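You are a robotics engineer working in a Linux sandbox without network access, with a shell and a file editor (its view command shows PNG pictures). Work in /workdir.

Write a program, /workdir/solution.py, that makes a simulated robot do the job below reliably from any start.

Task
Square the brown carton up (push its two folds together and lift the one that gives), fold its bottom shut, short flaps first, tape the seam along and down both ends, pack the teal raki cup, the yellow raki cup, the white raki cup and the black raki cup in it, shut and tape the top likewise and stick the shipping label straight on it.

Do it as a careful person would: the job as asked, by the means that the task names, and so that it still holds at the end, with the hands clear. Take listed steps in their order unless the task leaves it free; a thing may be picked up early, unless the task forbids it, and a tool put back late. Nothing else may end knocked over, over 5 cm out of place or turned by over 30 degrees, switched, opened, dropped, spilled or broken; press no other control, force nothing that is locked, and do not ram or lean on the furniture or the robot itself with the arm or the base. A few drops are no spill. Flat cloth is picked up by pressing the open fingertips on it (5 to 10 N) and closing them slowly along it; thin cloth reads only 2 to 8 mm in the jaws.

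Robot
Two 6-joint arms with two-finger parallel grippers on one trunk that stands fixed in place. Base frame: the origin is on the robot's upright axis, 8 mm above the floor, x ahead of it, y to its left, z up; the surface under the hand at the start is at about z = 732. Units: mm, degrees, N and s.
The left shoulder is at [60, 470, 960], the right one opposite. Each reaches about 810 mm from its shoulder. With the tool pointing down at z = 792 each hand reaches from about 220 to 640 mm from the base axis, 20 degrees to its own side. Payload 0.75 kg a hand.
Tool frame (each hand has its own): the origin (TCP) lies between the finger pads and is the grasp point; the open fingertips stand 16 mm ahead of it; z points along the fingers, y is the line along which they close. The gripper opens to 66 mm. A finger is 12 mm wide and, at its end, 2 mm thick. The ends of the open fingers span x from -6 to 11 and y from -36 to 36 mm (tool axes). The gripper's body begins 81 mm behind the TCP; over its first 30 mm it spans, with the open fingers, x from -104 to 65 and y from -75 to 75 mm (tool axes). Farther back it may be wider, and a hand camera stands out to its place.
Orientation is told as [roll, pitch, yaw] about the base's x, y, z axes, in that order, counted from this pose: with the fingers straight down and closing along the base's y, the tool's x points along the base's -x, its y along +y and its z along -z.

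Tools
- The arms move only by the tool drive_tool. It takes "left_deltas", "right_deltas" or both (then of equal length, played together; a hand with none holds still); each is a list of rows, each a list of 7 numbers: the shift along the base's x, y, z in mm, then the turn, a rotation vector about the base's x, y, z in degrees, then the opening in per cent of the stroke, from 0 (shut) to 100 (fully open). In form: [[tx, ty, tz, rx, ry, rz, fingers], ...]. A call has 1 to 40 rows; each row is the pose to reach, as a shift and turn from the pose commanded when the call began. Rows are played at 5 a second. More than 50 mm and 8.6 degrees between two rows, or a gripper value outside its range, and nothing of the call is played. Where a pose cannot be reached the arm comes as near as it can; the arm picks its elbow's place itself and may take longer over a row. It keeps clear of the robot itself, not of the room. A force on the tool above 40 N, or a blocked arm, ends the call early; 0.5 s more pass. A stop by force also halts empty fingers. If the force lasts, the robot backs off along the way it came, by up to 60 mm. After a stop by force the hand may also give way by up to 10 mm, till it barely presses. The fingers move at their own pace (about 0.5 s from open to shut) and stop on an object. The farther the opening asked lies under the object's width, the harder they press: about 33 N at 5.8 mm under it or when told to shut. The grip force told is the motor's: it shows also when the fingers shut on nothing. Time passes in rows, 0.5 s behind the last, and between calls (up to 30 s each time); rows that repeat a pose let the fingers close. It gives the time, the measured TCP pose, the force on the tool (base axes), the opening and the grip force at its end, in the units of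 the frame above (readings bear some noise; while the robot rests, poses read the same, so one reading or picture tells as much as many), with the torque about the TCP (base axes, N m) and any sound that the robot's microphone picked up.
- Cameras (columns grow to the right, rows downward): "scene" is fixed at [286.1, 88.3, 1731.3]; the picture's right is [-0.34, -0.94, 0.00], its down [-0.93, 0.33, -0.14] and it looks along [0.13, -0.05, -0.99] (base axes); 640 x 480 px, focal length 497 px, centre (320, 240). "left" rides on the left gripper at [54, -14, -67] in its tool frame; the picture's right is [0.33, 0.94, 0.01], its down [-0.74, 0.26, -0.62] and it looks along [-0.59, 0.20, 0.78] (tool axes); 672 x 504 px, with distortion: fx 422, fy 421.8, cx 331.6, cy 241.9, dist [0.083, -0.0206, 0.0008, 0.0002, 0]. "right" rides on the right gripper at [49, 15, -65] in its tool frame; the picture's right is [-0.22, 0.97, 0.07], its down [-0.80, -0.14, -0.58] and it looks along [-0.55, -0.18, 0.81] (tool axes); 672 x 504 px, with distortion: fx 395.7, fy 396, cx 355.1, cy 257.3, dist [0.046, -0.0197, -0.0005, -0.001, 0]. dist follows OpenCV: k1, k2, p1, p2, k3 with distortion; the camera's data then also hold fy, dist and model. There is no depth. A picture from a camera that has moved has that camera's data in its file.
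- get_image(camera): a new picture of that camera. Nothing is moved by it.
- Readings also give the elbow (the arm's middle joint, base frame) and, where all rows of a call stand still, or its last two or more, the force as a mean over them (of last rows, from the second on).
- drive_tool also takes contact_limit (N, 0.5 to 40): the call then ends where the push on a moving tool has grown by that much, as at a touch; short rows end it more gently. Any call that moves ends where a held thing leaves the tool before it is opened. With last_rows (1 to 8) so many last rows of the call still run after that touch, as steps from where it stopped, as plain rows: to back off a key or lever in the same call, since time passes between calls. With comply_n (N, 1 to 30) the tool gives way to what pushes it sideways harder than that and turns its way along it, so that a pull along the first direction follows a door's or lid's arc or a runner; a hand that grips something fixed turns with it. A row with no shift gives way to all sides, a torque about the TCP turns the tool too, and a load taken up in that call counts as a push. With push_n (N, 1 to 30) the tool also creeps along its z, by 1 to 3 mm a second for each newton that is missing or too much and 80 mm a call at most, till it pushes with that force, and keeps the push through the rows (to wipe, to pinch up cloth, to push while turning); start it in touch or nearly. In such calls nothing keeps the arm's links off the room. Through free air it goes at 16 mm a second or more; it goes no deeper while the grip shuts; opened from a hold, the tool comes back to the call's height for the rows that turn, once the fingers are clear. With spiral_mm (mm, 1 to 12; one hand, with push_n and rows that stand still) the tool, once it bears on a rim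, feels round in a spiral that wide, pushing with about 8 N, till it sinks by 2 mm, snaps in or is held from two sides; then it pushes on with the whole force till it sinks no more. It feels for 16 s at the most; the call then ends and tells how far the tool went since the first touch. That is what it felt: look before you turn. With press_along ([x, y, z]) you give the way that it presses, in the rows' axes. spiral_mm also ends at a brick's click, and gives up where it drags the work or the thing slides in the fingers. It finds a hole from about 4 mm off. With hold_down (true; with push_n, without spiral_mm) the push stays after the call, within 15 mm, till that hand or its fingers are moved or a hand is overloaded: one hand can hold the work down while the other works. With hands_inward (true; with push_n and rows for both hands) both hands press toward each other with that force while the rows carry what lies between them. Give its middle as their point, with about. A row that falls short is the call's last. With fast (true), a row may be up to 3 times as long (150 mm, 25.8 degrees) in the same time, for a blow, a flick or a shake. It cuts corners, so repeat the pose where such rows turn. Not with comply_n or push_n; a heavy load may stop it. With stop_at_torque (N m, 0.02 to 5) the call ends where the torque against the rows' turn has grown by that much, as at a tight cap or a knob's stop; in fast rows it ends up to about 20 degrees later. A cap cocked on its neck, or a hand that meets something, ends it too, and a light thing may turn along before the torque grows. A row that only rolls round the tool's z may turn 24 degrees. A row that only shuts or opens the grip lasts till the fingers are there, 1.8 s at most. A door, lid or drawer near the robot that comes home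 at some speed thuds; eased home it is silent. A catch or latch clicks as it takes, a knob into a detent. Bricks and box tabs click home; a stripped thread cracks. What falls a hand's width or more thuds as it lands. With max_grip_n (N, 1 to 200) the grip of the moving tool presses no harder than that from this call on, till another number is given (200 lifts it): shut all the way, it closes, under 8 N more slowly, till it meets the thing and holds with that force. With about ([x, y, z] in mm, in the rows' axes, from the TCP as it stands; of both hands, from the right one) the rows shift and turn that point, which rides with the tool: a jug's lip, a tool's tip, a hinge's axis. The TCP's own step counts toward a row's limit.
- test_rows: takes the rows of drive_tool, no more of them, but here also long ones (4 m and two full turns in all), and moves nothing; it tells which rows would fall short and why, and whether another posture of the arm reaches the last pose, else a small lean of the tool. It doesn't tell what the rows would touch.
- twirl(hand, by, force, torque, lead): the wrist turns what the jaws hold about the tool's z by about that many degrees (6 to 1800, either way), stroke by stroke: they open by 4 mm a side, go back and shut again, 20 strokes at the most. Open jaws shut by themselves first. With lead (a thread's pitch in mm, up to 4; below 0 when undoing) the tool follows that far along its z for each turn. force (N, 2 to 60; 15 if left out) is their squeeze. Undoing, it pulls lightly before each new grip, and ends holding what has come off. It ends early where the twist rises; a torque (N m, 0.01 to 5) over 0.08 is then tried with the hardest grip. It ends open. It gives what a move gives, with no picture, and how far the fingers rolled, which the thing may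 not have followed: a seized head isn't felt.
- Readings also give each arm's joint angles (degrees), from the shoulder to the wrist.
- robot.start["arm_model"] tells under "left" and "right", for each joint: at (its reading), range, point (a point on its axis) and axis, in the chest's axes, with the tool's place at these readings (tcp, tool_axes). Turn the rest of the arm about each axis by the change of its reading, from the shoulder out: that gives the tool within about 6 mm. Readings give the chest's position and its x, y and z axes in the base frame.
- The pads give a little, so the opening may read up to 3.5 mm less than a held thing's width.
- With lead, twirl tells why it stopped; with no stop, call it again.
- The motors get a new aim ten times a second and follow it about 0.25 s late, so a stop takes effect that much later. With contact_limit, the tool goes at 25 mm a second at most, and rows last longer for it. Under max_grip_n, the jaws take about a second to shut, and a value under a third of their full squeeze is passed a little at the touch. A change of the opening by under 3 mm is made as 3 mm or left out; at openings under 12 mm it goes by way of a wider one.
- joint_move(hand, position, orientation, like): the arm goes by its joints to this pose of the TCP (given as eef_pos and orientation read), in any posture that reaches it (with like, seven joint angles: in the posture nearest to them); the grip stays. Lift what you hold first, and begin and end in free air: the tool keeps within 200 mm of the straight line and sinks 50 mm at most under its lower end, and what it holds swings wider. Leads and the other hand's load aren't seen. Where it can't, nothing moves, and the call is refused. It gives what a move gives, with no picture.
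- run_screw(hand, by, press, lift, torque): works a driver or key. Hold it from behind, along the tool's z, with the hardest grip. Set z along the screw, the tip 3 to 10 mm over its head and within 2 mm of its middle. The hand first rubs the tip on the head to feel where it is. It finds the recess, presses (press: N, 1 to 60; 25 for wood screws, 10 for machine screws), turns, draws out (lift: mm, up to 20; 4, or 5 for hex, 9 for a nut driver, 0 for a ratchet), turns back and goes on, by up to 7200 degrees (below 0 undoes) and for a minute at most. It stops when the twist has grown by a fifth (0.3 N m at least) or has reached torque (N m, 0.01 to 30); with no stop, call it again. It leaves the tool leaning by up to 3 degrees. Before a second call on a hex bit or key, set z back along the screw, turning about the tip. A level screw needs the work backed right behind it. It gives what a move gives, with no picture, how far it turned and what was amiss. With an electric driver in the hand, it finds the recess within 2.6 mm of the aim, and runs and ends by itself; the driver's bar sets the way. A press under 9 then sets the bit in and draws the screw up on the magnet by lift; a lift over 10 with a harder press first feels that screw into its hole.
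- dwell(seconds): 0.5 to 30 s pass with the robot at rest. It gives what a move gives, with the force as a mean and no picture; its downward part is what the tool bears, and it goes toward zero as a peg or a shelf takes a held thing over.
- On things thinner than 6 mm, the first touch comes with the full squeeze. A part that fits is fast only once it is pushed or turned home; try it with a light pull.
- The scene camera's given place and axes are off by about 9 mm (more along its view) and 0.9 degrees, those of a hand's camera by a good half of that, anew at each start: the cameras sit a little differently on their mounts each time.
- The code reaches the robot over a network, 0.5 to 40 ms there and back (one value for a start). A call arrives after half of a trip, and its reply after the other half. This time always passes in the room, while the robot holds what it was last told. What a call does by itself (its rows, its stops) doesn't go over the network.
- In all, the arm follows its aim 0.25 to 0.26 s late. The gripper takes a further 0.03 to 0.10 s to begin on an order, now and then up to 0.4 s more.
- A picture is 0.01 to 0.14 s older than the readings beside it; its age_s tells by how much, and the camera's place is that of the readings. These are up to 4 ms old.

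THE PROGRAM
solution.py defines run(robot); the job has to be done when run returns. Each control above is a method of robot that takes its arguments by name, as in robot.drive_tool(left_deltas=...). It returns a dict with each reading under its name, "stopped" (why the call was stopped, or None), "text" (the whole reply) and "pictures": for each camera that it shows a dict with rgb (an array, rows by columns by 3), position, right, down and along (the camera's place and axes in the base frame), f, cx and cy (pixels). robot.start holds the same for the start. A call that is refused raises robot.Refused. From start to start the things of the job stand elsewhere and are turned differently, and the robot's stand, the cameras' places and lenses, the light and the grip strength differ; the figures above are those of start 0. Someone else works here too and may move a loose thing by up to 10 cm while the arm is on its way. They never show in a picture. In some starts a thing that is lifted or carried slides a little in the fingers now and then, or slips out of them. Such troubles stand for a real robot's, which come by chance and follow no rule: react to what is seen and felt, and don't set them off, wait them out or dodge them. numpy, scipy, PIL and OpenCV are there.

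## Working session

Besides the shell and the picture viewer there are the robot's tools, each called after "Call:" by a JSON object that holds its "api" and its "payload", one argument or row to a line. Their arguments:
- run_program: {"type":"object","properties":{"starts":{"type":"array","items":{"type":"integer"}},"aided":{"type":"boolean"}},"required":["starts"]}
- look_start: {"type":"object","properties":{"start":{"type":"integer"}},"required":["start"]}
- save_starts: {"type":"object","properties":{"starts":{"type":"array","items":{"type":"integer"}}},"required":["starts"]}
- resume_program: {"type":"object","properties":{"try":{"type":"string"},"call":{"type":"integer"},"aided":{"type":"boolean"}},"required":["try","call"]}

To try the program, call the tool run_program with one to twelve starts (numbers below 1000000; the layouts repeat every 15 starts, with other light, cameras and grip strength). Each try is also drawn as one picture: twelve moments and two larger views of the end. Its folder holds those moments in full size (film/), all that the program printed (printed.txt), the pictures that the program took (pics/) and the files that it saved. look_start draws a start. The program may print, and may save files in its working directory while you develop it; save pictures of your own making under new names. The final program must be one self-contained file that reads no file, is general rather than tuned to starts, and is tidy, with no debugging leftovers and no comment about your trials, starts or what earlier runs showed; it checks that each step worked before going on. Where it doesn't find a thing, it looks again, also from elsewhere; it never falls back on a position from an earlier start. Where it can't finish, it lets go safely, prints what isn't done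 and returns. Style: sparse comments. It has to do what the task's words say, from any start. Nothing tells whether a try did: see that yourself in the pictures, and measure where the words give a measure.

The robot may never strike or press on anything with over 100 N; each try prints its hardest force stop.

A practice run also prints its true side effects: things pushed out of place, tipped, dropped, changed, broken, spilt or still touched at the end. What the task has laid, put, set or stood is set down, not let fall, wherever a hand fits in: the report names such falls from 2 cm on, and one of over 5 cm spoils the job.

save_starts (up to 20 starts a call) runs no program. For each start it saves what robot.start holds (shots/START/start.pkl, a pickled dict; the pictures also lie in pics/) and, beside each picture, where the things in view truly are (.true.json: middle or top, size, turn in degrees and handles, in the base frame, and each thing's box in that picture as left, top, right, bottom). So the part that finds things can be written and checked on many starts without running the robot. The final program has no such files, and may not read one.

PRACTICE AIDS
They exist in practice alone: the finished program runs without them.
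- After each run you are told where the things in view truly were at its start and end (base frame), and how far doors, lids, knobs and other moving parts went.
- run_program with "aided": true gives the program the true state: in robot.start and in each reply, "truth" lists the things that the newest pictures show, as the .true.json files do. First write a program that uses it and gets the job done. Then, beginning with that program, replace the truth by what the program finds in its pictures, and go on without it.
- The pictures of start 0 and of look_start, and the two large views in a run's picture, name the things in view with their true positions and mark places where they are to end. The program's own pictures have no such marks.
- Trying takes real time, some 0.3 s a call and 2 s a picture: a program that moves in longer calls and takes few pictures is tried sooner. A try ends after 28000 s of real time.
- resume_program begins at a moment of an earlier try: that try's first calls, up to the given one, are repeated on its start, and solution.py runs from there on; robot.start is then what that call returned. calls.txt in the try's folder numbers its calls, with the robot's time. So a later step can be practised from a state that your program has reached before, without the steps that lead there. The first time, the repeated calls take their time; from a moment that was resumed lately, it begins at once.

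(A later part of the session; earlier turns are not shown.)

```bash
cd /workdir && cat src/70_bench.py src/90_run.py src/60_holds.py
```

```text
# -------------------------------------------------------- what stands where

CUPS = ("teal", "yellow", "white", "black")
MAP_CELL = 4
MAP = level(0, half=(270, 680), cell=MAP_CELL)
# A point of the table and where to look at it from.
TABLE_LOOKS = {
    "left": [(450, 560, -60, -30, 310), (450, 390, -60, 40, 300), (440, 200, -80, 130, 300), (440, 60, 60, 160, 260)],
    "right": [(400, -420, -40, -20, 310), (440, -270, -60, -80, 300), (330, -120, 0, -120, 290),
              (520, -120, -130, -140, 280), (440, 100, -40, -170, 290)]}


class Bench(Motion):
    """Knows where the things on the table are, and keeps that up by looking."""

    def __init__(self, robot):
        super().__init__(robot)
        self.table, self.front = 742.0, 230.0
        self.carton = self.bare = self.gun_home = self.label = None
        self.things, self.berths, self.guesses, self.views, self.lost = {}, {}, [], [], []

    def put(self, name, pose):
        self.things[name] = pose
        self.room[name] = [box(pose, *b) for b in {"gun": GUN_BOXES, "label": FEEDER_BOXES}.get(name, CUP_BOXES)]

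    def put_carton(self, carton, *others):
        """Notes how the carton should be now, and how else it may be."""
        self.carton, self.guesses, self.room["carton"] = carton, [carton, *others], carton.panels()

    def put_table(self, top, leaflet, half_width):
        self.room["table"] = [box(np.eye(4), [100, -1900, 600], [1200, 1900, top])]
        self.room["leaflet"] = [box(leaflet @ turn(1, -LEAFLET_SLOPE), [0, -half_width, -200], [400, half_width, 0])]

    def rest(self, *arms):
        for arm in arms or self.arms:
            self.go(arm, REST, STROKE)

    def scan(self, arms):
        views = []
        for arm in arms:
            views += [self.look(arm, vec(x, y, self.table), vec(*eye)) for x, y, *eye in TABLE_LOOKS[arm.name]]
            self.rest(arm)
        return views

    def survey(self):
        self.put_table(845, shift(530, 290, 700), 620)
        for arm in self.arms:
            self.anchor(arm)
        self.rest()
        views, slanted = self.scan(self.arms), []
        for arm in self.arms:
            for q in SURVEY[arm.name]:
                self.go(arm, vec(*q))
                slanted.append(self.picture(arm))
            self.rest(arm)
        leaflet = find_leaflet(calibrate(self.arms, views + slanted))
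        self.put_table(self.table, leaflet, 300)
        base, fit = find_flat_carton(views, self.backdrop(), self.table, 6)
        if fit < 0.85:
            raise Failed("the flat carton is not to be seen")
        self.table = base[2, 3] + 1
        self.put_table(self.table, leaflet, 300)
        self.put_carton(Carton.lying(shift(Z) @ base, FLAT))
        for name in ("gun", "label") + CUPS:
            if not self.spot(name, views + slanted, level(self.table)):
                self.seek(name)
        self.gun_home = self.things["gun"]
        points = MAP + self.table * Z
        known = gap_to(self.obstacles(("table", "leaflet", "trunk", "label")), points + 5 * Z) < 25
        self.bare = ndimage.binary_closing(bare_table(views + slanted, points) | known, iterations=4)
        self.front = np.percentile(MAP[self.bare.argmax(0), 0, 0][np.abs(MAP[0, :, 1]) < 350], 90) + 5

    def backdrop(self):
        """What may show brown without being the carton: the leaflet and the floor before the table."""
        return self.room["leaflet"] + [box(np.eye(4), [-900, -2000, 700], [self.front, 2000, self.table])]

    def find(self, name, views, points):
        """The thing's pose at one of the points of the table, and how well the views show it."""
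        if name == "gun":
            return find_gun(views, points)
        if name == "label":
            return find_label(views, points + LABEL_LIES * Z)
        return find_cup(views, points, name, self.obstacles(("table", "trunk", "carton") + CUPS))

    def spot(self, name, views, points, within=np.inf):
        """Notes the thing's place if the views show it, no farther than within from where it was."""
        pose, fit = self.find(name, views, points)
        self.robot.log('spot', name, len(views), fmt(pose), round(fit, 2), off(self, name, pose))  # DEV
        least = 0.3 if name in CUPS and len(views) > 1 else 0.2
        found = fit > least and distance(self.things.get(name, pose), pose) < within
        if found:
            self.put(name, pose)
        return found

    def around(self, name):
        return level(self.table, origin(self.things[name])[:2], (300, 300) if name == "gun" else (170, 170))

    def nearest_arm(self, point):
        return min(self.arms, key=lambda arm: norm(point - arm.shoulder) + 150 * (arm is self.left))

    def spot_fallen(self, name, views):
        """Likewise for a cup that is not upright, by its brown sleeve where the table was bare."""
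        if name not in CUPS or self.bare is None:
            return False
        known = [(pose, half + 8) for pose, half in self.obstacles(("table", "trunk", "label", name))]
        points = MAP + (self.table + 30) * Z
        likely = self.bare / (1 + norm(points - origin(self.things[name])) / 400)
        point, brown = brown_spot(views, known + self.backdrop(), points, likely)
        self.robot.log('brown', point, round(brown, 2))  # DEV
        if brown < 0.1:
            return False
        arm = self.nearest_arm(point)
        views = [self.look(arm, point, vec(x, y * arm.sign, z)) for x, y, z in ((-120, 0, 170), (20, -120, 170), (20, 70, 200))]
        pose, fit = find_fallen_cup(views, level(self.table, point[:2], (18, 18), 3).reshape(-1, 3))
        self.robot.log('fallen', at(pose, [0, 0, 25]), pose[:3, 2], round(fit, 2), cuplog(self, name))  # DEV
        if fit > 0.3:
            self.put(name, pose)
        return fit > 0.3

    def spot_packed(self, name):
        """Notes where the cup is in the open carton, if a look into it shows it."""
        pose, floor = self.carton.pose, self.table + 2 * CARD
        self.rest(self.left)
        views = [self.look(self.right, at(pose, [u, 0, -20]), along(pose, [30 - u, w, 280]))
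                 for u, w in ((-40, -30), (40, 0), (0, 30))]
        cup, fit = find_cup(views, level(floor, origin(pose)[:2], (130, 130)), name, [])
        if fit < 0.4:
            points = grid(np.arange(-70, 71, 4), np.arange(-44, 45, 4), [floor - pose[2, 3]]).reshape(-1, 3)
            cup, fit = find_fallen_cup(views, at(pose, points[self.elbow_room(points) > 44]))
        self.robot.log('inside', at(cup, [0, 0, 25]), cup[:3, 2], round(fit, 2), cuplog(self, name))  # DEV
        berth = at(inv(pose) @ cup, CUP_HEIGHT / 2 * Z)
        if fit >= 0.4 and (np.abs(berth[:2]) < [LENGTH / 2, WIDTH / 2]).all():
            self.berths[name] = berth
        return name in self.berths

    def elbow_room(self, points):
        """How far points in the carton are from the middle of the nearest cup in it."""
        return np.min([norm(points[..., :2] - berth[:2]) for berth in (200 * X, *self.berths.values())], 0)

    def seek(self, name):
        """Looks for a thing from above its last place, then all over the table."""
        if name in self.things:
            middle = at(self.things[name], GUN_MIDDLE if name == "gun" else 20 * Z)
            arm = self.nearest_arm(middle)
            views = [self.look(arm, middle, vec(x, -80 * arm.sign, 270)) for x in (-100, 20)]
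            if self.spot(name, views, self.around(name)) or self.spot_fallen(name, views):
                return
        self.rest()
        views = self.scan(self.arms)
        if not (self.spot(name, views, level(self.table)) or self.spot_fallen(name, views)):
            raise Failed(f"the {name} is not to be seen")

    def approach(self, name, arm, holds, opening, rolls=(0,)):
        """Brings the hand before a thing, ready for one of the holds {key: poses in the thing's frame}."""
        def come():
            return self.reach(arm, {k: self.things[name] @ poses for k, poses in holds.items()}, opening, (name,), rolls)

        for _ in range(4):
            thing, key = self.things[name], come()
            if self.spot(name, [self.picture(arm)], self.around(name), 12):
                return key
            self.seek(name)
            if distance(thing, self.things[name]) < 12:
                return come()
        raise Failed(f"the {name} does not stay in its place")

    def see_carton(self):
        """Finds the carton anew, near one of the guesses."""
        carton = self.carton
        for wander in (90, 240):
            middle = origin(carton.pose)
            views = [self.look(arm, middle, vec(x, -y * arm.sign, z)) for arm in self.arms if not arm.held
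                     for x, y, z in ((-90, 150, 390), (0, 330, 280))]
            if self.label is not None and not self.spot_label(views, wander):
                continue
            carton, fit = fit_carton(views, self.backdrop(), self.guesses, (15, 15, 0, 6, 5))
            if fit < 0.925:
                other, better = fit_carton(views, self.backdrop(), self.guesses, (15, 15, 0, 6, 5), wander)
                carton, fit = (other, better) if better > fit + 0.02 else (carton, fit)
            self.robot.log('carton', fmt(carton.pose), round(carton.shear), carton.folds.round(), round(fit, 2), coff(self, carton))  # DEV
            if fit > 0.85:
                self.views = views
                return self.put_carton(carton)
        raise Failed("the carton does not look as it should")

    def spot_label(self, views, wander):
        """Notes where the label is on the carton, and masks it in the views, as it would not pass for card."""
        label, fit = find_label(views, level(self.label[2, 3], origin(self.label)[:2], (wander + 100,) * 2))
        r, _, b = colour_at(views, at(label, LABEL_MARGIN))
        found = fit > 0.3 and r < 1.27 * b
        self.robot.log('label fit', round(fit, 2), round(r / b, 2))  # DEV
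        if found:
            self.label = label
            for view in views:
                view.mask(at(label, 1.1 * LABEL_OUTLINE[0]))
        return found

    def close_in(self, plan, arms):
        """Brings the hands before the carton as plan does, and sees that it is still there."""
        for _ in range(3):
            carton = self.carton
            chosen = plan(carton)
            fit = agreement([self.picture(arm) for arm in arms], self.backdrop(), carton)
            self.robot.log('close in', round(fit, 2))  # DEV
            if fit > 0.8:
                return chosen
            self.see_carton()
            if distance(carton.pose, self.carton.pose) < 8:
                return plan(self.carton)
        raise Failed("the carton does not stay in its place")

    def spare(self, points, busy, ignore):
        """How far points of the table are from its edge, from things on it and from the busy boxes."""
        cells = (points[..., :2] - MAP[0, 0, :2]) / MAP_CELL
        bare = ndimage.map_coordinates(ndimage.distance_transform_edt(self.bare), np.moveaxis(cells, -1, 0), order=1)
        return np.minimum(MAP_CELL * bare, gap_to(self.obstacles(("table", "trunk") + ignore) + list(busy), points))
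def steps(job):
    return [("look over the table", job.survey),
            ("square the carton up", job.set_up, FOLDING),
            ("fold its bottom shut", job.shut),
            ("tape its bottom", job.tape),
            ("turn it over", job.turn_over),
            *[(f"pack the {name} cup", job.pack, name) for name in CUPS],
            ("fold its top shut", job.shut),
            ("tape its top", job.tape),
            ("stick the label on", job.stick_label),
            ("smooth the label down", job.smooth_label),
            ("put the tape gun back", job.return_gun),
            ("take the hands away", job.rest)]


def run(robot):
    job = Job(robot)
    left = steps(job)
    try:
        while left:
            job.attempt(*left[0][1:])
            del left[0]
    except (Failed, robot.Refused) as failure:
        print(f"Stopped because {failure}. Not done:", ", ".join(step[0] for step in left))
# ------------------------------------------------- how the hands take hold

TAPING_PITCH, HANDLE_END = 49, -30
GUN_HOLDS = {pitch: shift(0, 0, vec(110, 0)) @ gun_grip(49, 0, pitch) for pitch in (TAPING_PITCH, 57, 66, 75, 85)}
GUN_SHAPE = np.array([[x, 0, 0, 18] for x in range(-50, 70, 25)] + [[205, -15, 0, 27], [234, -33, 0, 20]]
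                     + [[130 + 30 * cos(a), 26 + 30 * sin(a), 0, 33] for a in range(0, 360, 60)])
DROOPING_SHAPE = [np.c_[at(turn(1, droop), GUN_SHAPE[:, :3] - 49 * X) + 60 * X, GUN_SHAPE[:, 3]] for droop in (0, 25, 50)]
CUP_SHAPE = [[0, 0, z, 25] for z in (17, 33)]
LABEL_SHAPE = [[x, 0, z, 25] for x in (-20, 20) for z in (25, 60, 95)]

# The roller's way: along the seam, above the top, the gun's lean, its push along and up.
TAPE_READY = np.array([[-150, 0, -12, 0, 0], [-122, -40, -29, 0, 0]])
TAPE_UP = np.array([[-110, -15, -29, 4.5, 2], [-110, 0, -28, 4.5, 2], [-109, 14, -27, 3, 2], [-99, 17, -25, 3, 1],
                    [-97, 12, -23, 3, -5], [-92, 12, -22, 3, -8], [-89, 12, -20, 2.5, -13]])
TAPE_ALONG = np.array([[-70, 12, -5, 1, -10], [-30, 12, 10, 1, -10], [30, 12, 25, 1, -10], [75, 12, 42, 1, -10],
                       [90, 12, 52, 1, -9], [104, 16, 60, 1, -1]])
TAPE_DOWN = np.array([[115, 12, 66, 1, 0], [115, -4, 66, 0.5, -1], [110, -5, 66, -3, -1], [110, -12, 66, -4, -1],
                      [110, -23, 66, -4.5, -1]])
TAPE_OFF = np.array([[130, -30, 50, 0, 0], [170, -20, 50, 0, 0], [170, 60, 30, 0, 0]])


# The way of the fingertips that hold the label: along it from its middle, above it, their pitch.
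LABEL_PEEL = np.array([[-78, 40], [-70, 0], [-43, 0], [-45, 3], [-60, 10], [-85, 30], [-100, 70], [-100, 110]])
LABEL_LAY = np.array([[-39, 80, 10], [-37, 45, 5], [-37, 35, 5], [-38, 28, 8], [-39, 20, 13], [-40, 12, 20], [-41, 8, 27],
                      [-70, 9, 27], [-100, 60, 27]])


def poke(base, u, w, side, lean, opening, tilt=0):
    """A hand leaning in from one side (1: right), its lower fingertip u along and w above the base."""
    return base @ shift(u, 0, w) @ turn(0, tilt) @ pointing([0, 0, 0], 90 + 90 * side, 90 - lean, 90 * side) \
        @ shift(0, opening / 2, 0)


def left_fold(base, gap=0, up=0):
    return poke(base, -LENGTH / 2 - 1.5 - gap, up, -1, 45, 0)


def right_fold(base, shear, lean=20, tilt=0, gap=0, up=0):
    return poke(base, LENGTH / 2 + WIDTH * cos(shear) + gap, CARD + WIDTH * sin(shear) + up, 1, lean, STROKE, tilt)


def lip_pinch(carton, slant, fold=0, pitch=0, back=0, side=BACK):
    """The fingers on both faces of an open long flap, in its middle, slanting in from the left."""
    hand = frame([0, 0, 0], [(1 - side) * sin(slant), -cos(slant), 0], X) @ shift(0, 0, -back)
    return carton.flap(side, fold) @ shift(0, 56, 0) @ turn(0, pitch) @ hand


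def dab(arm, points):
    """The fingertips on the points, as steeply as the arm can reach them."""
    out = (points - arm.shoulder)[..., :2]
    pitch = np.interp(norm(out), [590, 650, 710], [78, 63, 49])
    return pointing(points, atan2(out[..., 1], out[..., 0]), pitch, 90 * arm.sign)


def tipping(start, end, angles, foot, lift):
    """Poses of a carton that goes from one spot to another as it tips (0: mouth up, 90: lying, 180: mouth down)."""
    spots = np.concatenate([[start], between(start, end, len(angles) - 1)])
    heights = np.maximum(foot * cos(angles), -OPEN_HEIGHT * cos(angles)) + (WIDTH / 2 + CARD) * sin(angles)
    return spots @ shift(0, 0, heights + lift) @ turn(0, angles)


def short_push(carton, side, fold, gap=0):
    """One finger's pad on the outside of a short flap; the finger's side would slide on it."""
    out, sign = carton.wall(side)[:3, 2], 2 - side
    return pointing(at(carton.flap(side, fold), [0, 60, 2 + gap]), atan2(-out[1], -out[0]), 55,
                    sign * np.interp(fold, [45, 85], [90, 118])) @ shift(0, 11 * sign, 0)


def short_hold(carton, fold, gap=0):
    """Both fingertips on the right flap, from far out."""
    return pointing(at(carton.flap(RIGHT, fold), [0, 40, 5 + gap]), heading(carton.pose) + 180, 30)


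def short_span(carton, fold, gap=0):
    """From above, with one fingertip on each short flap."""
    x, y = carton.pose[:3, 0], carton.pose[:3, 1]
    return frame(at(carton.flap(LEFT, fold), [0, 62.5, 2 + gap]) + 34 * x - 5 * y, -Z, y) @ shift(-TIP)


def long_pinch(carton, side, fold, slant, back=0):
    """The fingers on both faces of a long flap, near its corner."""
    return carton.flap(side, fold) @ frame([77, 52, 0], [-sin(slant), -cos(slant), 0], -Y) @ shift(0, 0, -back)


def clasp(carton, around, gap):
    """Both fingertips on the left wall, steeply enough for their pads to grip it."""
    return carton.wall(LEFT) @ pointing(vec(max(-45, 25 * sin(around) - 61), 0, 3 + gap), around, 77)


def pivot(carton, askew, pitch, gap):
    """The shut fingers opposite the clasp, for the carton to turn about."""
    return pointing(origin(carton.wall(RIGHT) @ shift(45, 0, 5 + gap)), heading(carton.pose) + 180 + askew, pitch)


def seam_of(carton):
    """The frame in the middle of the shut mouth, its x toward the left wall."""
    return carton.pose @ place(0, 0, SHUT_HEIGHT, 180)


def press(seam, s, aside, h, askew, pitch):
    return seam @ pointing(vec(s, aside, h + 6 * cos(pitch)), askew, pitch)


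def gun_on(seam, s, h, lean):
    return seam @ shift(s, 0, h) @ turn(1, lean) @ frame([0, 0, 0], Y, -Z) @ shift(-ROLLER)


def gun_misses(boxes, pose):
    return (gap_to(boxes, at(pose, GUN_SHAPE[:, :3])) > GUN_SHAPE[:, 3]).all()


def gun_pinch(x, z, pitch):
    """A light grip, in which the gun turns about that point between the fingertips."""
    return gun_grip(x, z, pitch) @ shift(0, 0, -13)


def gun_lift(lean, x, pitch):
    """In the lying gun's frame: a hand that comes to the end of its handle (two) and lifts it till it hangs."""
    way = gun_pinch(vec(HANDLE_END, HANDLE_END, x / 4 - 30, x), vec(80, -12, 160, 290), vec(pitch, pitch, pitch / 2 + 45, 90))
    return turn(0, vec(lean, lean, 0, 0)) @ way


def gun_swing():
    """Likewise, a hand that stands the hanging gun on its nose and swings it down on to its plate."""
    angles = vec(90, 90, 75, 60, 45, 30, 15, 0)
    x, _, z = at(shift(241, 0, -GUN_LIES) @ turn(1, angles), [HANDLE_END - 241, 0, 28]).T
    return gun_pinch(x, np.r_[290, z[1:]], np.interp(angles, [0, 90], [80, 90]))


def cup_pinch(side, tilt):
    """The fingers on both sides of a cup's wall, toward the cup's y (side 1) or -y."""
    return shift(0, 19.5 * side, CUP_HEIGHT - 1) @ turn(1, 180 - tilt) @ shift(-TIP[0], 0, 0)


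def cup_clasp(slant, roll, spin=0):
    """The fingers round a cup's sleeve, slanting from its mouth (0) toward its foot (180)."""
    return shift(0, 0, 27) @ turn(2, spin) @ turn(1, 180 - slant) @ turn(2, roll) @ shift(0, 0, -4 - abs(spin) / 5)


CUP_RIGHTING = [cup_clasp(43, 0), cup_clasp(48, 180)]


def down_into(carton, berth):
    """The ways of a cup down to its place in the carton, leaning so that the gripper misses the flaps."""
    u, w = np.sign(berth)
    spot = carton.pose @ place(*berth, 6 - SHUT_HEIGHT, 90 * w)
    return [spot @ shift(0, 0, vec(180, 110, 25, 3)) @ turn(0, vec(lean, lean / 2, 0, 0) - 6 * u * w) @ turn(1, vec(6, 3, 0, 0))
            for lean in (0, 14, -14)]
```

```bash
cd /workdir && cat src/20_arm.py src/25_motion.py; cat dev/hooks.py | head -150
```

```text
# -------------------------------------------------------------------- arms

UPPER_ARM = vec(59.55, 0, 300)
FOREARM = 300.0
HAND = 199.8
STROKE = 66.0
TIP = vec(1.5, 0, 16)
LIMITS = np.array([[-175, 175], [-104, 70], [14, 178], [-175, 175], [-105, 126], [-175, 175]])
# The soft joints: degrees lost to friction, then per N m: more friction, own weight, load.
LAG = vec(0.26, 0.2, 0.25, 0.16, 0.15, 0.33)
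RUB = vec(0.1, 0.078, 0.058, 0.1, 0.1, 0.1)
SAG = vec(0, 0.158, 0.155, 0.62, 0.3, 1.0)
GIVE = vec(1.1, 0.2, 0.22, 0.8, 0.45, 1.5)
# Shapes as balls (x, y, z, radius).
FINGER_SHAPE = np.array([[1.5, 2, 10, 6], [1.5, 4, -2, 9], [1.5, 7, -16, 13], [-10, 12, -38, 16], [13, 12, -38, 16]])
HAND_SHAPE = np.array([[x, y, -78, 18] for x in (-13, 15) for y in (-60, -30, 0, 30, 60)] + [
    [-50, 0, -125, 25], [-94, 0, -115, 32], [0, -15, -115, 35], [0, 15, -115, 35], [0, 0, -160, 40], [0, 0, -200, 45]])
FOREARM_SHAPE = np.array([[0, 0, z, 42] for z in range(0, 300, 50)])

Leg = namedtuple("Leg", "arm poses opening pushes")


def pointing(point, head, pitch, roll=0):
    """The hand with its fingertips at point; without roll, they stand side by side."""
    return shift(point) @ turn(2, head) @ turn(1, 90 + pitch) @ turn(2, roll) @ shift(-TIP)


def camera_place(picture):
    return frame(picture["position"], picture["along"], np.array(picture["right"]))


class Arm:
    """One arm's kinematics. Joint angles are the motors', poses are the true ones."""

    def __init__(self, name, start):
        self.name = name
        self.sign = -1 if name == "left" else 1
        self.shoulder = np.add(start["chest position"], start["arm_model"][name]["point"][1])
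        self.offsets = np.zeros(6)
        self.base_error = np.zeros(3)
        self.camera_error = np.zeros(6)
        self.white = vec(200, 200, 200)
        self.hold(None)
        self.read(start)
        self.mount = inv(self.told) @ camera_place(start["pictures"][name])
        self.opening = self.width
        self.halt()

    def read(self, reply):
        name = self.name
        self.told = shift(reply[name + "_eef_pos"])
        turned = Rotation.from_euler("xyz", reply[name + "_orientation"], degrees=True)
        self.told[:3, :3] = turned.as_matrix() @ np.diag([-1, 1, -1])
        angles = np.delete(reply[name + "_joint angles"], 2)
        self.q = self.solve(self.told, np.sign(angles[4])) if abs(angles[4]) > 3 else angles
        self.width = reply[name + "_width"]
        self.force = np.array(reply[name + "_ft_force"])

    def hold(self, name, grip=np.eye(4), balls=(), weight=0, middle=(0, 0, 0)):
        """Notes what the hand holds; the grip, the balls of its shape and its middle are in the thing's frame."""
        balls = np.reshape(balls, (-1, 4))
        self.held, self.grip = name, grip
        self.held_shape = np.c_[at(inv(grip), balls[:, :3]), balls[:, 3]]
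        self.load = (weight, at(inv(grip), middle))

    def halt(self):
        """The arm is now told to stay about where it is."""
        self.goal, self.sense, self.push = self.q, np.zeros(6), np.zeros(6)
        self.aim = self.command(self.q, self.sense, self.push)
        self.anchored = False

    def links(self, q):
        upper = shift(self.shoulder) @ turn(2, self.sign * q[..., 0]) @ turn(1, q[..., 1])
        fore = upper @ shift(UPPER_ARM) @ turn(1, q[..., 2])
        wrist = fore @ shift(0, 0, FOREARM) @ turn(2, self.sign * q[..., 3])
        tool = wrist @ turn(1, q[..., 4]) @ turn(2, self.sign * q[..., 5]) @ shift(0, 0, HAND)
        return upper, fore, wrist, tool

    def solve(self, T, bent):
        """The ideal arm's joint angles for a pose, with the wrist bent one way (1) or the other (-1)."""
        w = at(T, [0, 0, -HAND]) - self.shoulder
        a, b = norm(UPPER_ARM), FOREARM
        d = np.clip(norm(w), 50, a + b - 1e-3)
        waist, lean = atan2(w[..., 1], w[..., 0]), atan2(norm(w[..., :2]), w[..., 2])
        upper = lean - np.degrees(np.arccos((a * a + d * d - b * b) / (2 * a * d))) - atan2(*UPPER_ARM[::2])
        fore = lean + np.degrees(np.arccos((b * b + d * d - a * a) / (2 * b * d)))
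        M = turn(1, -fore) @ turn(2, -waist) @ T
        roll, twist = atan2(bent * M[..., 1, 2], bent * M[..., 0, 2]), atan2(bent * M[..., 2, 1], -bent * M[..., 2, 0])
        bend = bent * atan2(norm(M[..., :2, 2]), M[..., 2, 2])
        return vec(self.sign * waist, upper, fore - upper, self.sign * roll, bend, self.sign * twist)

    def fk(self, q):
        return shift(self.base_error) @ self.links(q + self.offsets)[3]

    def camera(self, q, mount):
        return self.fk(q) @ nudged(mount, self.camera_error)

    def ik(self, T, bent=None):
        bent = bent or np.sign(self.goal[4] + self.offsets[4])
        return self.solve(shift(-self.base_error) @ T, bent) - self.offsets

    @staticmethod
    def margin(q):
        """Degrees left to the nearest joint stop, to the stretched elbow or to the straight wrist."""
        return np.minimum(np.minimum(q - LIMITS[:, 0], LIMITS[:, 1] - q).min(-1), np.abs(q[..., 4]) - 5)

    def shape(self, q, opening):
        """The middles and radii of balls that make up the forearm, the hand and what it holds."""
        _, fore, _, tool = self.links(q + self.offsets)
        finger = FINGER_SHAPE + [0, opening / 2, 0, 0]
        hand = np.vstack([finger, finger * [1, -1, 1, 1], [54, 14 * self.sign, -75, 20], HAND_SHAPE, self.held_shape])
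        middles = np.concatenate([at(tool, hand[:, :3]), at(fore, FOREARM_SHAPE[:, :3])], -2)
        return middles + self.base_error, np.r_[hand[:, 3], FOREARM_SHAPE[:, 3]]

    def command(self, q, sense, push):
        """The pose to ask for so that the joints come to q and the tool exerts push (N, N mm)."""
        upper, fore, wrist, tool = self.links(q)
        s = self.sign
        axes = np.array([s * Z, upper[:3, 1], upper[:3, 1], s * fore[:3, 2], wrist[:3, 1], s * tool[:3, 2]])
        pivots = np.array([origin(T) for T in (upper, upper, fore, wrist, wrist, wrist)])

        def torque(point, force, last=5):
            return (np.cross(point - pivots, force) * axes).sum(1) * (np.arange(6) <= last) / 1000

        weight = (torque(at(upper, [21, 0, 228]), -7.8 * Z, 1) + torque(at(fore, [0, 0, 187]), -7.2 * Z, 2)
                  + torque(at(tool, [-10, 0, -95]), -7.8 * Z))
        load = torque(origin(tool), push[:3]) + axes @ push[3:] / 1000
        load += torque(at(tool, self.load[1]), self.load[0] * Z)
        return self.links(q - SAG * weight + GIVE * load + (LAG + RUB * np.abs(load - weight)) * sense)[3]

    def strength(self, direction):
        """The hardest push that way which the arm does not take for being blocked."""
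        slack, taut = [origin(self.command(self.goal, self.sense, np.r_[f * direction, 0, 0, 0])) for f in (0, 10)]
        return 10 * 57 / norm(taut - slack)

    def to(self, poses, opening=None, push=(0, 0, 0)):
        """A leg for Motion.move through the poses, with the fingers the way round that they are now."""
        poses = np.reshape(poses, (-1, 4, 4))
        if poses[0, :3, 0] @ self.target[:3, 0] < 0:
            poses = poses @ turn(2, 180)
        pushes = np.zeros((len(poses), 6))
        pushes[:, :np.shape(push)[-1]] = push
        return Leg(self, poses, self.opening if opening is None else opening, pushes)

    @property
    def pose(self):
        return self.fk(self.q)

    @property
    def target(self):
        return self.fk(self.goal)
# ------------------------------------------------------------------ motion

def shape_gap(a, b):
    (middles, radii), (others, other_radii) = a, b
    gaps = [(norm(others - middles[..., k, None, :]) - other_radii).min(-1) - radius for k, radius in enumerate(radii)]
    return np.min(gaps, 0)


def route(start, end, detours, weights, clearance, wanted):
    """The shortest way by some of the detours that keeps the wanted clearance, but near its ends."""
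    nodes = np.vstack([start, end, detours])
    first, last = clearance(nodes[:2]) - 2

    def free(q):
        near_ends = np.minimum(first + 0.1 * norm((q - start) * weights), last + 0.1 * norm((q - end) * weights))
        return clearance(q) >= np.minimum(wanted, near_ends)

    nodes = nodes[free(nodes) | (np.arange(len(nodes)) < 2)]
    lengths = norm((nodes[:, None] - nodes) * weights) + 10
    checked = set()
    for _ in range(1500):
        before = dijkstra(lengths, indices=1, return_predecessors=True)[1]
        if before[0] < 0:
            break
        way = [0]
        while way[-1] != 1:
            way.append(before[way[-1]])
        for a, b in set(zip(way, way[1:])) - checked:
            if not free(np.linspace(nodes[a], nodes[b], int(lengths[a, b] / 12) + 3)[1:-1]).all():
                lengths[a, b] = lengths[b, a] = 0
                break
            checked.add((a, b))
        else:
            return nodes[way]
    return None


class Motion:
    """Moves the arms through a room that is known as named lists of boxes."""

    def __init__(self, robot):
        self.robot = robot
        self.left, self.right = self.arms = [Arm(name, robot.start) for name in ("left", "right")]
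        self.room = {"trunk": [box(np.eye(4), [-400, -650, 780], [200, 650, 840]),
                               box(np.eye(4), [-400, -650, 600], [110, 650, 780])]}
        self.heard = ""
        self.random = np.random.default_rng(0)

    def take(self, reply):
        self.heard += " ".join(line for line in reply["text"].split("\n") if line.startswith("heard"))
        for arm in self.arms:
            arm.read(reply)
        return reply

    def other(self, arm):
        return self.right if arm is self.left else self.left

    def obstacles(self, ignore=()):
        return [b for name, boxes in self.room.items() if name not in ignore for b in boxes]

    def clearance(self, arm, q, opening, ignore=()):
        shape, other = arm.shape(q, opening), self.other(arm)
        gap = (gap_to(self.obstacles(ignore), shape[0]) - shape[1]).min(-1)
        return gap if "arm" in ignore else np.minimum(gap, shape_gap(shape, other.shape(other.goal, other.opening)))

    def rate(self, arm, poses, opening, ignore=(), rolls=(0, 180)):
        """How easily the hand passes through the poses (below 0: not), and its joint angles at the first."""
        poses = np.reshape(poses, (-1, 4, 4))
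        dense = np.concatenate([poses[:1]] + [between(A, B, int(distance(A, B) / 15) + 1)
                                              for A, B in zip(poses, poses[1:])])
        rated = []
        for roll, bent in itertools.product(rolls, (1, -1)):
            q = arm.ik(dense @ turn(2, roll), bent)
            ease = min(arm.margin(q).min(), 45 - np.abs(np.diff(q, axis=0)).max(initial=0), 15)
            if ease > -2:
                # The shapes are generous, so a slight overlap will do where nothing else does.
                gap = self.clearance(arm, q, arm.width if arm.held else opening, ignore).min()
                ease = min(ease, max(gap, gap / 3.5))
            rated.append((ease - roll / 60 - 0.01 * np.abs(q[0] - arm.goal).max(), ease, q[0]))
        return max(rated, key=lambda r: r[0])[1:]

    def choose(self, arm, options, opening, ignore=(), rolls=(0, 180)):
        """Of {key: poses}, the easiest one's key and first joint angles; earlier ones and near ones go first."""
        rated = []
        for rank, (key, poses) in enumerate(options.items()):
            ease, q = self.rate(arm, poses, opening, ignore, rolls)
            if ease > -2:
                rated.append((ease - 4 * rank / len(options) - 0.01 * np.abs(q - arm.goal).max(), key, q))
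        if not rated:
            raise Failed(f"the {arm.name} hand has no room to work")
        return max(rated, key=lambda r: r[0])[1:]

    def play(self, paths, **options):
        """Plays rows of (joint angles, opening, push) on one arm or on both."""
        self.heard = ""
        state = {arm: (arm.aim, arm.goal, arm.sense, arm.opening, arm.push) for arm in paths}
        rows = []
        for k in range(max(len(path) for path in paths.values())):
            before, state = state, {}
            for arm, path in paths.items():
                q, opening, push = path[min(k, len(path) - 1)]
                sense = np.clip(before[arm][2] + (q - before[arm][1]) / 0.08, -1, 1)
                state[arm] = (arm.command(q, sense, push), q, sense, opening, push)
            parts = int(max(distance(before[arm][0], state[arm][0]) for arm in paths) / 33) + 1
            aims = {arm: between(before[arm][0], state[arm][0], parts) for arm in paths}
            rows += [{arm: (aims[arm][i],) + state[arm][1:] for arm in paths} for i in range(parts)]
        for first in range(0, len(rows), 40):
            batch = rows[first:first + 40]
            deltas = {arm.name + "_deltas": [
                np.r_[difference(arm.aim, row[arm][0]), np.clip(row[arm][3] / STROKE * 100, 0, 100)].tolist()
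                for row in batch] for arm in paths}
            reply = self.take(self.robot.drive_tool(**deltas, **options))
            for arm in paths:
                arm.aim, arm.goal, arm.sense, arm.opening, arm.push = batch[-1][arm]
            short = [arm for arm in paths if arm.name + " hand out of reach" in reply["text"]]
            for arm in short:
                arm.anchored = False
            if reply["stopped"] or any(distance(arm.pose, arm.target) > 20 for arm in short):
                for arm in self.arms if reply["stopped"] else paths:
                    arm.halt()
                raise Failed(reply["stopped"]) if reply["stopped"] else FellShort("a hand fell short")

    def move(self, *legs, step=25, **options):
        """Moves the hands along their legs together, by up to step mm a row."""
        paths = {leg.arm: [] for leg in legs}
        here = {leg.arm: leg.arm.target for leg in legs}
        for k in range(len(legs[0].poses)):
            count = int(max(distance(here[leg.arm], leg.poses[k]) for leg in legs) / step) + 1
            for arm, poses, opening, pushes in legs:
                angles = arm.ik(between(here[arm], poses[k], count))
                if arm.margin(angles).min() < min(-2, arm.margin(arm.goal) - 1):
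                    raise Failed(f"the {arm.name} hand cannot reach {origin(poses[k]).round()}")
                paths[arm] += [(q, opening, pushes[k]) for q in angles]
                here[arm] = poses[k]
        self.play(paths, **options)

    def open(self, arm, opening, **options):
        self.play({arm: [(arm.goal, opening, arm.push)] * 3}, **options)

    def grasp(self, arm, what, least, most, force=200):
        self.open(arm, 0, max_grip_n=force)
        self.robot.log('grasp', what, arm.name, arm.width)  # DEV
        if not least <= arm.width <= most:
            raise Failed(f"the {arm.name} hand missed the {what}")

    def back_off(self, arm):
        """Lets go of a flap and draws the hand back from whatever it touches."""
        if self.clearance(arm, arm.goal, arm.width) < 20:
< truncated lines 300-304 >
...          self.move(arm.to(max(ways, key=lambda pose: min(arm.margin(arm.ik(pose)), 1))), step=8)

    def way(self, arm, end, opening):
        """Joint angles that lead clear of everything from where the arm is to end."""
        detours = [arm.ik(shift(0, 0, up) @ arm.fk(q) @ shift(0, 0, -back), np.sign(q[4]))
                   for q in (arm.goal, end) for up in (0, 40, 100, 180) for back in (0, 40, 100)]
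        mixed = arm.goal + (end - arm.goal) * self.random.uniform(0, 1, (150, 6))
        mixed += self.random.normal([-5, -15, -5, 0, 0, 0], [15, 15, 15, 15, 20, 15], mixed.shape)
        detours = np.vstack([detours, mixed])
        for wanted in (30, 15, 5):
            found = route(arm.goal, end, detours[arm.margin(detours) > 2], vec(9, 9, 7, 3, 4, 2),
                          lambda q: self.clearance(arm, q, max(opening, arm.width)), wanted)
            if found is not None:
                return found
        raise Failed(f"the {arm.name} hand finds no free way")

    def go(self, arm, end, opening=None, step=7, tries=3):
        """Takes the arm to these joint angles by a free way."""
        opening = arm.opening if opening is None else opening
        nodes = self.way(arm, end, opening)
        angles = []
        for a, b in zip(nodes, nodes[1:]):
            q = np.linspace(a, b, int(np.abs(b - a).max() / step) + 2)[1:]
            if a[4] * b[4] < 0:
                # A straight wrist cannot tell roll from twist, so both rest while it passes through.
                q = np.linspace(a, b, 2 * len(q) + 1)[1:]
                moving = np.cumsum(np.r_[np.abs(q[:-1, 4]) > 10, True])
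                q[:, 3::2] = a[3::2] + np.outer(moving / moving[-1], (b - a)[3::2])
                q = q[np.abs(q[:, 4]) > 2]
            angles += list(q)
        try:
            self.play({arm: [(q, opening, np.zeros(6)) for q in angles]})
        except FellShort:
            if tries == 1:
                raise
            arm.goal = np.r_[arm.q[:4], np.copysign(14, end[4]) if abs(arm.q[4]) < 10 else arm.q[4], arm.q[5]]
            self.anchor(arm)
            return self.go(arm, end, opening, step, tries - 1)
        if not arm.anchored or np.abs(arm.q - end).max() > 8:
            self.anchor(arm)

    def reach(self, arm, options, opening, touching=(), rolls=(0, 180), step=7):
        """Goes to where a list of poses begins, or the easiest of {key: poses}, ready to follow it."""
        key, q = self.choose(arm, options if isinstance(options, dict) else {0: options}, opening, touching, rolls)
        self.go(arm, q, opening, step=step)
        return key

    def anchor(self, arm):
        """Rows count from the commanded pose, so make that a known one."""
        aim = arm.command(arm.goal, arm.sense, arm.push)
        angles = Rotation.from_matrix(aim[:3, :3] @ np.diag([-1, 1, -1])).as_euler("xyz", degrees=True)
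        try:
            self.take(self.robot.joint_move(hand=arm.name, position=origin(aim).tolist(),
                                            orientation=angles.tolist(), like=np.insert(arm.goal, 2, 0).tolist()))
            arm.aim, arm.anchored = aim, True
        except self.robot.Refused:
            arm.aim = arm.command(arm.q, arm.sense, arm.push)
        if np.abs(arm.q - arm.goal).max() > 20:
            arm.halt()
            raise Failed(f"the {arm.name} arm did not get to its place")

    def face(self, arm, target, offset, opening=STROKE):
        """Turns the hand's camera on the target from about that offset."""
        for spread in (70, 80, 100, 130):
            stray = np.vstack([np.zeros(3), self.random.normal(0, 25, (20, 3)), self.random.normal(0, spread, (60, 3))])
            cameras = np.array([frame(target + eye, -eye, vec(0.3, 0.2, 1)) for eye in offset + stray])
            poses = cameras[:, None] @ turn(2, np.arange(0, 360, 20)) @ turn(0, -10) @ inv(arm.mount)
            q = np.array([arm.ik(poses, bent) for bent in (1, -1)])
            cost = (norm((q - arm.goal) * [1, 1, 1, 0.5, 0.5, 0.4]) * 0.3 + norm(stray)[:, None])[arm.margin(q) > 6]
            q = q[arm.margin(q) > 6]
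            free = self.clearance(arm, q, opening) > 20
            if free.any():
                return self.go(arm, q[free][cost[free].argmin()], opening)
        raise Failed(f"the {arm.name} hand cannot look at {np.round(target)}")

    def settle(self, arm):
        for _ in range(4):
            before = arm.told
            self.take(self.robot.dwell(seconds=0.5))
            if distance(before, arm.told) < 0.6:
                return

    def picture(self, arm):
        self.settle(arm)
        return View(self.robot.get_image(camera=arm.name)["pictures"][arm.name], arm, self.other(arm))

    def look(self, arm, target, offset, opening=STROKE):
        self.face(arm, target, offset, opening)
        return self.picture(arm)
# dev helpers, appended to the built program in experiments
import os, sys, json, pickle, time
np.set_printoptions(precision=1,suppress=True,linewidth=220)
MOTION=[]; STATE={}
_take=Motion.take
def _t(m,r): MOTION[:]=[m]; return _take(m,r)
Motion.take=_t
class Spy:
    def __init__(s,robot):
        s.r=robot; s.start=robot.start; s.Refused=robot.Refused; s.n=0; s.truth={}; s.last=robot.start; s.note(robot.start); s.f=open('out.txt','w',buffering=1); s.k=0; s.name=None; s.stops=''
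    def note(s,r):
        s.fresh={t['name'].replace('brown carton ',''):t for t in r.get('truth',[]) or []}; s.truth.update(s.fresh)
    def dump(s):
        if MOTION: os.makedirs('st',exist_ok=True); pickle.dump(({k:([vars(g) for g in v] if k=='guesses' else v) for k,v in MOTION[-1].__dict__.items() if k not in('robot','left','right','arms','carton','views')},[a.__dict__ for a in MOTION[-1].arms],getattr(MOTION[-1],'carton',None) and vars(MOTION[-1].carton),STATE,s.n,s.truth),open(f'st/{s.n}.pkl','wb'))
    def log(s,*a): print(f'#{s.n}',*a,file=s.f)
    def __getattr__(s,name):
        fn=getattr(s.r,name)
        def call(**kw):
            s.dump(); s.n+=1; r=fn(**kw); s.note(r)
            if 'clock' in r: s.last=r
            ex=[l for l in r['text'].split('\n') if not l.startswith(('left_','right_','chest','clock','taken','stops so far')) and 'joints allow' not in l]
            if ex and name!='test_rows': s.log('>>',' | '.join(ex)[:230])
            if name=='get_image':
                c=r['pictures'][kw['camera']]; os.makedirs('my',exist_ok=True); nm=f"my/{s.n:03d}_{s.name or ''}{kw['camera'][0]}"; s.name=None
                cv2.imwrite(nm+'.png',c['rgb'][:,:,::-1])
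                d={k:(v.tolist() if isinstance(v,np.ndarray) else v) for k,v in c.items() if k!='rgb'}; d['camera']=kw['camera']
                d['state']={k:v for k,v in s.last.items() if k not in('pictures','text','truth','arm_model')}; d['truth']=s.fresh
                json.dump(d,open(nm+'.json','w'))
            return r
        return call
    def pic(s,cam,name=''):
        s.name=name+'_'; return s.get_image(camera=cam)
    def angles(s):
        g=lambda n:('%4.0f'%s.fresh[n]['now'] if n in s.fresh else '   ?')
        return 'wall'+g('right wall')+g('left wall')+g('back wall')+' bot LRFB'+''.join(g(k+' bottom flap') for k in('left','right','front','back'))+' top'+''.join(g(k+' top flap') for k in('left','right','front','back'))
    def box(s): return truth_box(s.fresh)
def truth_box(F):
    th=F['right wall']['now'] if 'right wall' in F else F['left wall']['now'] if 'left wall' in F else 180-F['back wall']['now'] if 'back wall' in F else 90
    c,n=np.cos(np.radians(th)),np.sin(np.radians(th)); d=np.array([c,0,n]); o=np.array([n,0,-c])*1.75
    A=np.array([-95,0,3.5]);B=np.array([95,0,3.5]); P=[];Q=[]
    M={('right wall','pivot'):B,('back wall','pivot'):B+140*d,('left wall','pivot'):A+140*d,('right wall','centre'):B+70*d+o,('left wall','centre'):A+70*d-o,('back wall','centre'):140*d+[0,0,5.25],('brown carton','centre'):[0,0,1.75]}
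    for e,sg in(('top',1),('bottom',-1)):
        v=np.array([0,sg,0.])
        M[f'front {e} flap','pivot']=45.7*v+[0,0,1.75]; M[f'back {e} flap','pivot']=45.7*v+140*d+[0,0,5.25]
        M[f'left {e} flap','pivot']=41.7*v+A+70*d-o; M[f'right {e} flap','pivot']=41.7*v+B+70*d+o
    for (k,f),p in M.items():
        if k in F: P.append(p);Q.append(F[k][f])
    if len(P)<3: return None,th
    P=np.array(P,float);Q=np.array(Q,float); R=Rotation.align_vectors(Q-Q.mean(0),P-P.mean(0))[0].as_matrix()
    T=np.eye(4);T[:3,:3]=R;T[:3,3]=Q.mean(0)-R@P.mean(0); return T,th
def fmt(T): return 'None' if T is None else f"{T[:3,3].round().astype(int)}{Rotation.from_matrix(T[:3,:3]).as_euler('xyz',degrees=True).round().astype(int)}"
def report(spy,m,tag,*arms):
    s=' '.join(f"{a.name[0].upper()} e{difference(a.target,a.pose)[:3].round().astype(int)} F{a.force.round().astype(int)} w{a.width:.0f}" for a in arms)
    spy.log(tag,spy.angles(),fmt(spy.box()[0]),s)
def rect(v,T,ra,rb,s=3,step=20,gam=1.):
    A,B=np.meshgrid(np.arange(ra[0],ra[1],1/s),np.arange(rb[1],rb[0],-1/s))
    im=v.sample(at(T,np.stack([A,B,0*A],-1)),v.rgb)[:,:,::-1]; im=(255*(im/255.)**gam).astype(np.uint8).copy(); ov=im.copy()
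    for x in range(int(np.ceil(ra[0]/step))*step,ra[1],step):
        k=int((x-ra[0])*s); cv2.line(ov,(k,0),(k,9999),(0,255,0)); [cv2.putText(i,str(x),(k+2,12),0,.4,(255,0,0)) for i in(ov,im)]
    for y in range(int(np.ceil(rb[0]/step))*step,rb[1],step):
        k=int((rb[1]-y)*s); cv2.line(ov,(0,k),(9999,k),(0,255,0)); [cv2.putText(i,str(y),(2,k-2),0,.4,(255,0,0)) for i in(ov,im)]
    return cv2.addWeighted(im,.7,ov,.3,0)

NAMES=['front','right','back','left']
def true_carton(F,top=False):
    T,th=truth_box(F)
    if T is None: return None
    P=T@shift(70*cos(th),0,3.5+70*sin(th))@turn(0,90)
    g=lambda s,e:F.get(f'{NAMES[s]} {e} flap',{}).get('now',0)
    if top: return Carton(P@turn(0,180),180-th,[g(s,'top') for s in(2,1,0,3)],True)
    return Carton(P,th,[g(s,'bottom') for s in range(4)])
_st=pickle.load(open('/workdir/shots/7/start.pkl','rb'))
def loadview(png,arms):
    d=json.load(open(png[:-4]+'.json')); d['rgb']=cv2.imread(png)[:,:,::-1].copy(); cam=d['camera']
    for a in arms.values(): a.read(d['state'])
    v=View(d,arms[cam],arms['left' if cam=='right' else 'right']); v.truth=d.get('truth'); v.name=os.path.basename(png)[:-4]; v.state=d.get('state'); return v
def newarms(): return {n:Arm(n,_st) for n in('left','right')}
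MOUNT={n:Arm(n,_st).mount for n in('left','right')}
def restore(robot,name,call,cls=None):
    spy=Spy(robot); job,arms,c,extra,spy.n,spy.truth=pickle.load(open(f'/workdir/runs/{name}/st/{call}.pkl','rb')); STATE.update(extra)
    first=robot.start; spy.start=_st; m=(cls or Job)(spy); spy.start=first; m.__dict__.update(job); m.carton=c and Carton(**c); MOTION[:]=[m]
    for a,d in zip(m.arms,arms): a.__dict__.update(d)
    upgrade(m)
    return spy,m
def draw(v,lines,col=(0,255,0),im=None,k=1):
    if im is None: im=cv2.resize(v.rgb[:,:,::-1],None,fx=k,fy=k,interpolation=cv2.INTER_CUBIC)
    k=len(im)/len(v.rgb)
    for l in lines: cv2.polylines(im,[np.int32(((v.project(l)+.5)*k-.5)*16)],False,col,1,cv2.LINE_AA,4)
    return im
def wire(boxes): return [at(p,np.array([[-1,-1,0],[1,-1,0],[1,1,0],[-1,1,0],[-1,-1,0]])*h) for p,h in boxes]
def true_pose(T,name):
    t=T.get({'gun':'red tape gun','label':'shipping label'}.get(name,name+' raki cup'))
    if not t: return None
    if name=='gun': return place(*t['centre'],t['yaw'])@shift(-92.7,-17.6,0)
    if name=='label': return place(*t['centre'],wrap(t['yaw']+90,180))
    return shift(*t['centre'][:2],t['foot_top_z'][0])
def gauge(m):
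    if 'g' not in STATE:
        c=true_carton(m.robot.truth); STATE['g']=m.carton.pose@inv(c.pose) if c else np.eye(4)
        STATE['g']=shift(origin(m.carton.pose)-origin(c.pose)) if c else np.eye(4)
    return STATE['g']
def off(m,name,pose):
    t=true_pose(m.robot.truth,name)
    return None if t is None or pose is None else difference(gauge(m)@t,pose)[[0,1,2,5]]
def coff(m,c):
    if not m.robot.truth: return ''
    t=true_carton(m.robot.fresh,STATE.get('top',False))
    return t and f"off{difference(gauge(m)@t.pose,c.pose)} true {t.shear:.0f} {t.folds}"
def rep(m,tag,*arms): report(m.robot,m,tag,*(arms or m.arms))
import traceback
SHORT='survey square shut tape turn teal yellow white black shut2 tape2 label smooth home rest'.split()
def retried(m,e): m.robot.log('RETRY',e,[f.name+str(f.lineno) for f in traceback.extract_tb(e.__traceback__)][1:]); m.robot.pic('scene','fail')
def guarded(spy,m,todo):
    try:
        for name,*step in todo:
            spy.log('=====',name,'t',spy.last['clock']); m.attempt(*step)
    except (Failed,spy.Refused) as e: spy.log('FAILED',e)
    spy.log('END t',spy.last['clock'],'cpu',round(time.process_time())); spy.dump()
def whole(spy,m,first='survey',last='rest'): guarded(spy,m,[(n,*s[1:]) for n,s in zip(SHORT,steps(m))][SHORT.index(first):SHORT.index(last)+1])
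def upgrade(m):
    for a in m.arms:
        if a.load is None: a.load=(0,np.zeros(3))
    m.guesses=[Carton(**g) for g in m.guesses] or [m.carton]
def auto(robot,*points):
    "restores whichever of the points this try was resumed from"
    def miss(p):
        arms=pickle.load(open(f'/workdir/runs/{p[0]}/st/{p[1]}.pkl','rb'))[1]
        return sum(norm(origin(a['told'])-robot.start[a['name']+'_eef_pos']) for a in arms)
    return restore(robot,*min(points,key=miss))
def true_grip(m,T=None):
    g=(T or m.robot.truth)['red tape gun']; P=inv(m.left.pose)@STATE['g']; h=at(P,g['handles'][0]); c=at(P,g['centre'])
    T=shift(h); T[:3,:3]=Rotation.align_vectors([c-h,np.cross(c-h,-Y)],[[92.7,17.6,0],Z],weights=[np.inf,1])[0].as_matrix(); return inv(T)
def gfmt(G): return f"x{G[0,3]:.0f} y{G[1,3]:.0f} z{G[2,3]:.0f} p{atan2(-G[2,2],G[0,2]):.1f}"
def rollerlog(m,tag,seen):
    spy,L=m.robot,m.left; c=true_carton(spy.fresh,STATE.get('top',False))
    if c is None or 'red tape gun' not in spy.fresh: return spy.log(tag,'F',L.force.round(),'w',L.width)
    c.pose=STATE['g']@c.pose; G=inv(seam_of(c))@L.pose@inv(true_grip(m))
    spy.log(tag,seen.round(),'true',at(G,ROLLER).round(),f'lean{-atan2(G[0,0],-G[2,0]):.0f}','F',L.force.round(),np.r_[origin(c.pose)[:2],heading(c.pose),c.shear,c.folds[::2].min()].round())
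def lablog(m,tag,spot=None):
    if not m.robot.truth: return
    m.picture(m.right); t=m.robot.fresh.get('shipping label'); G=STATE['g']
    m.robot.log(tag,t and (at(inv(m.right.pose)@G,t['centre']).round(),spot is not None and at(inv(spot)@G,t['centre']).round(),round(wrap(t['yaw']+90-heading(m.things['label'] if spot is None else spot),180),1),t['tilt']),m.right.width)
def cuplog(m,name,T=np.eye(4)):
    t=m.robot.truth.get(name+' raki cup'); return t and f"true {at(inv(T)@STATE['g'],t['centre']).round()} {t['tilt']} {t['yaw']}"
def gunlog(m,arm,tag):
    m.robot.pic('scene',tag); g=m.robot.fresh.get('red tape gun'); P=inv(arm.pose)@STATE['g'] if g else 0
    m.robot.log(tag,g and (at(P,g['handles'][0]).round(),at(P,g['centre']).round(),g['tilt']),arm.width,arm.force.round())
```

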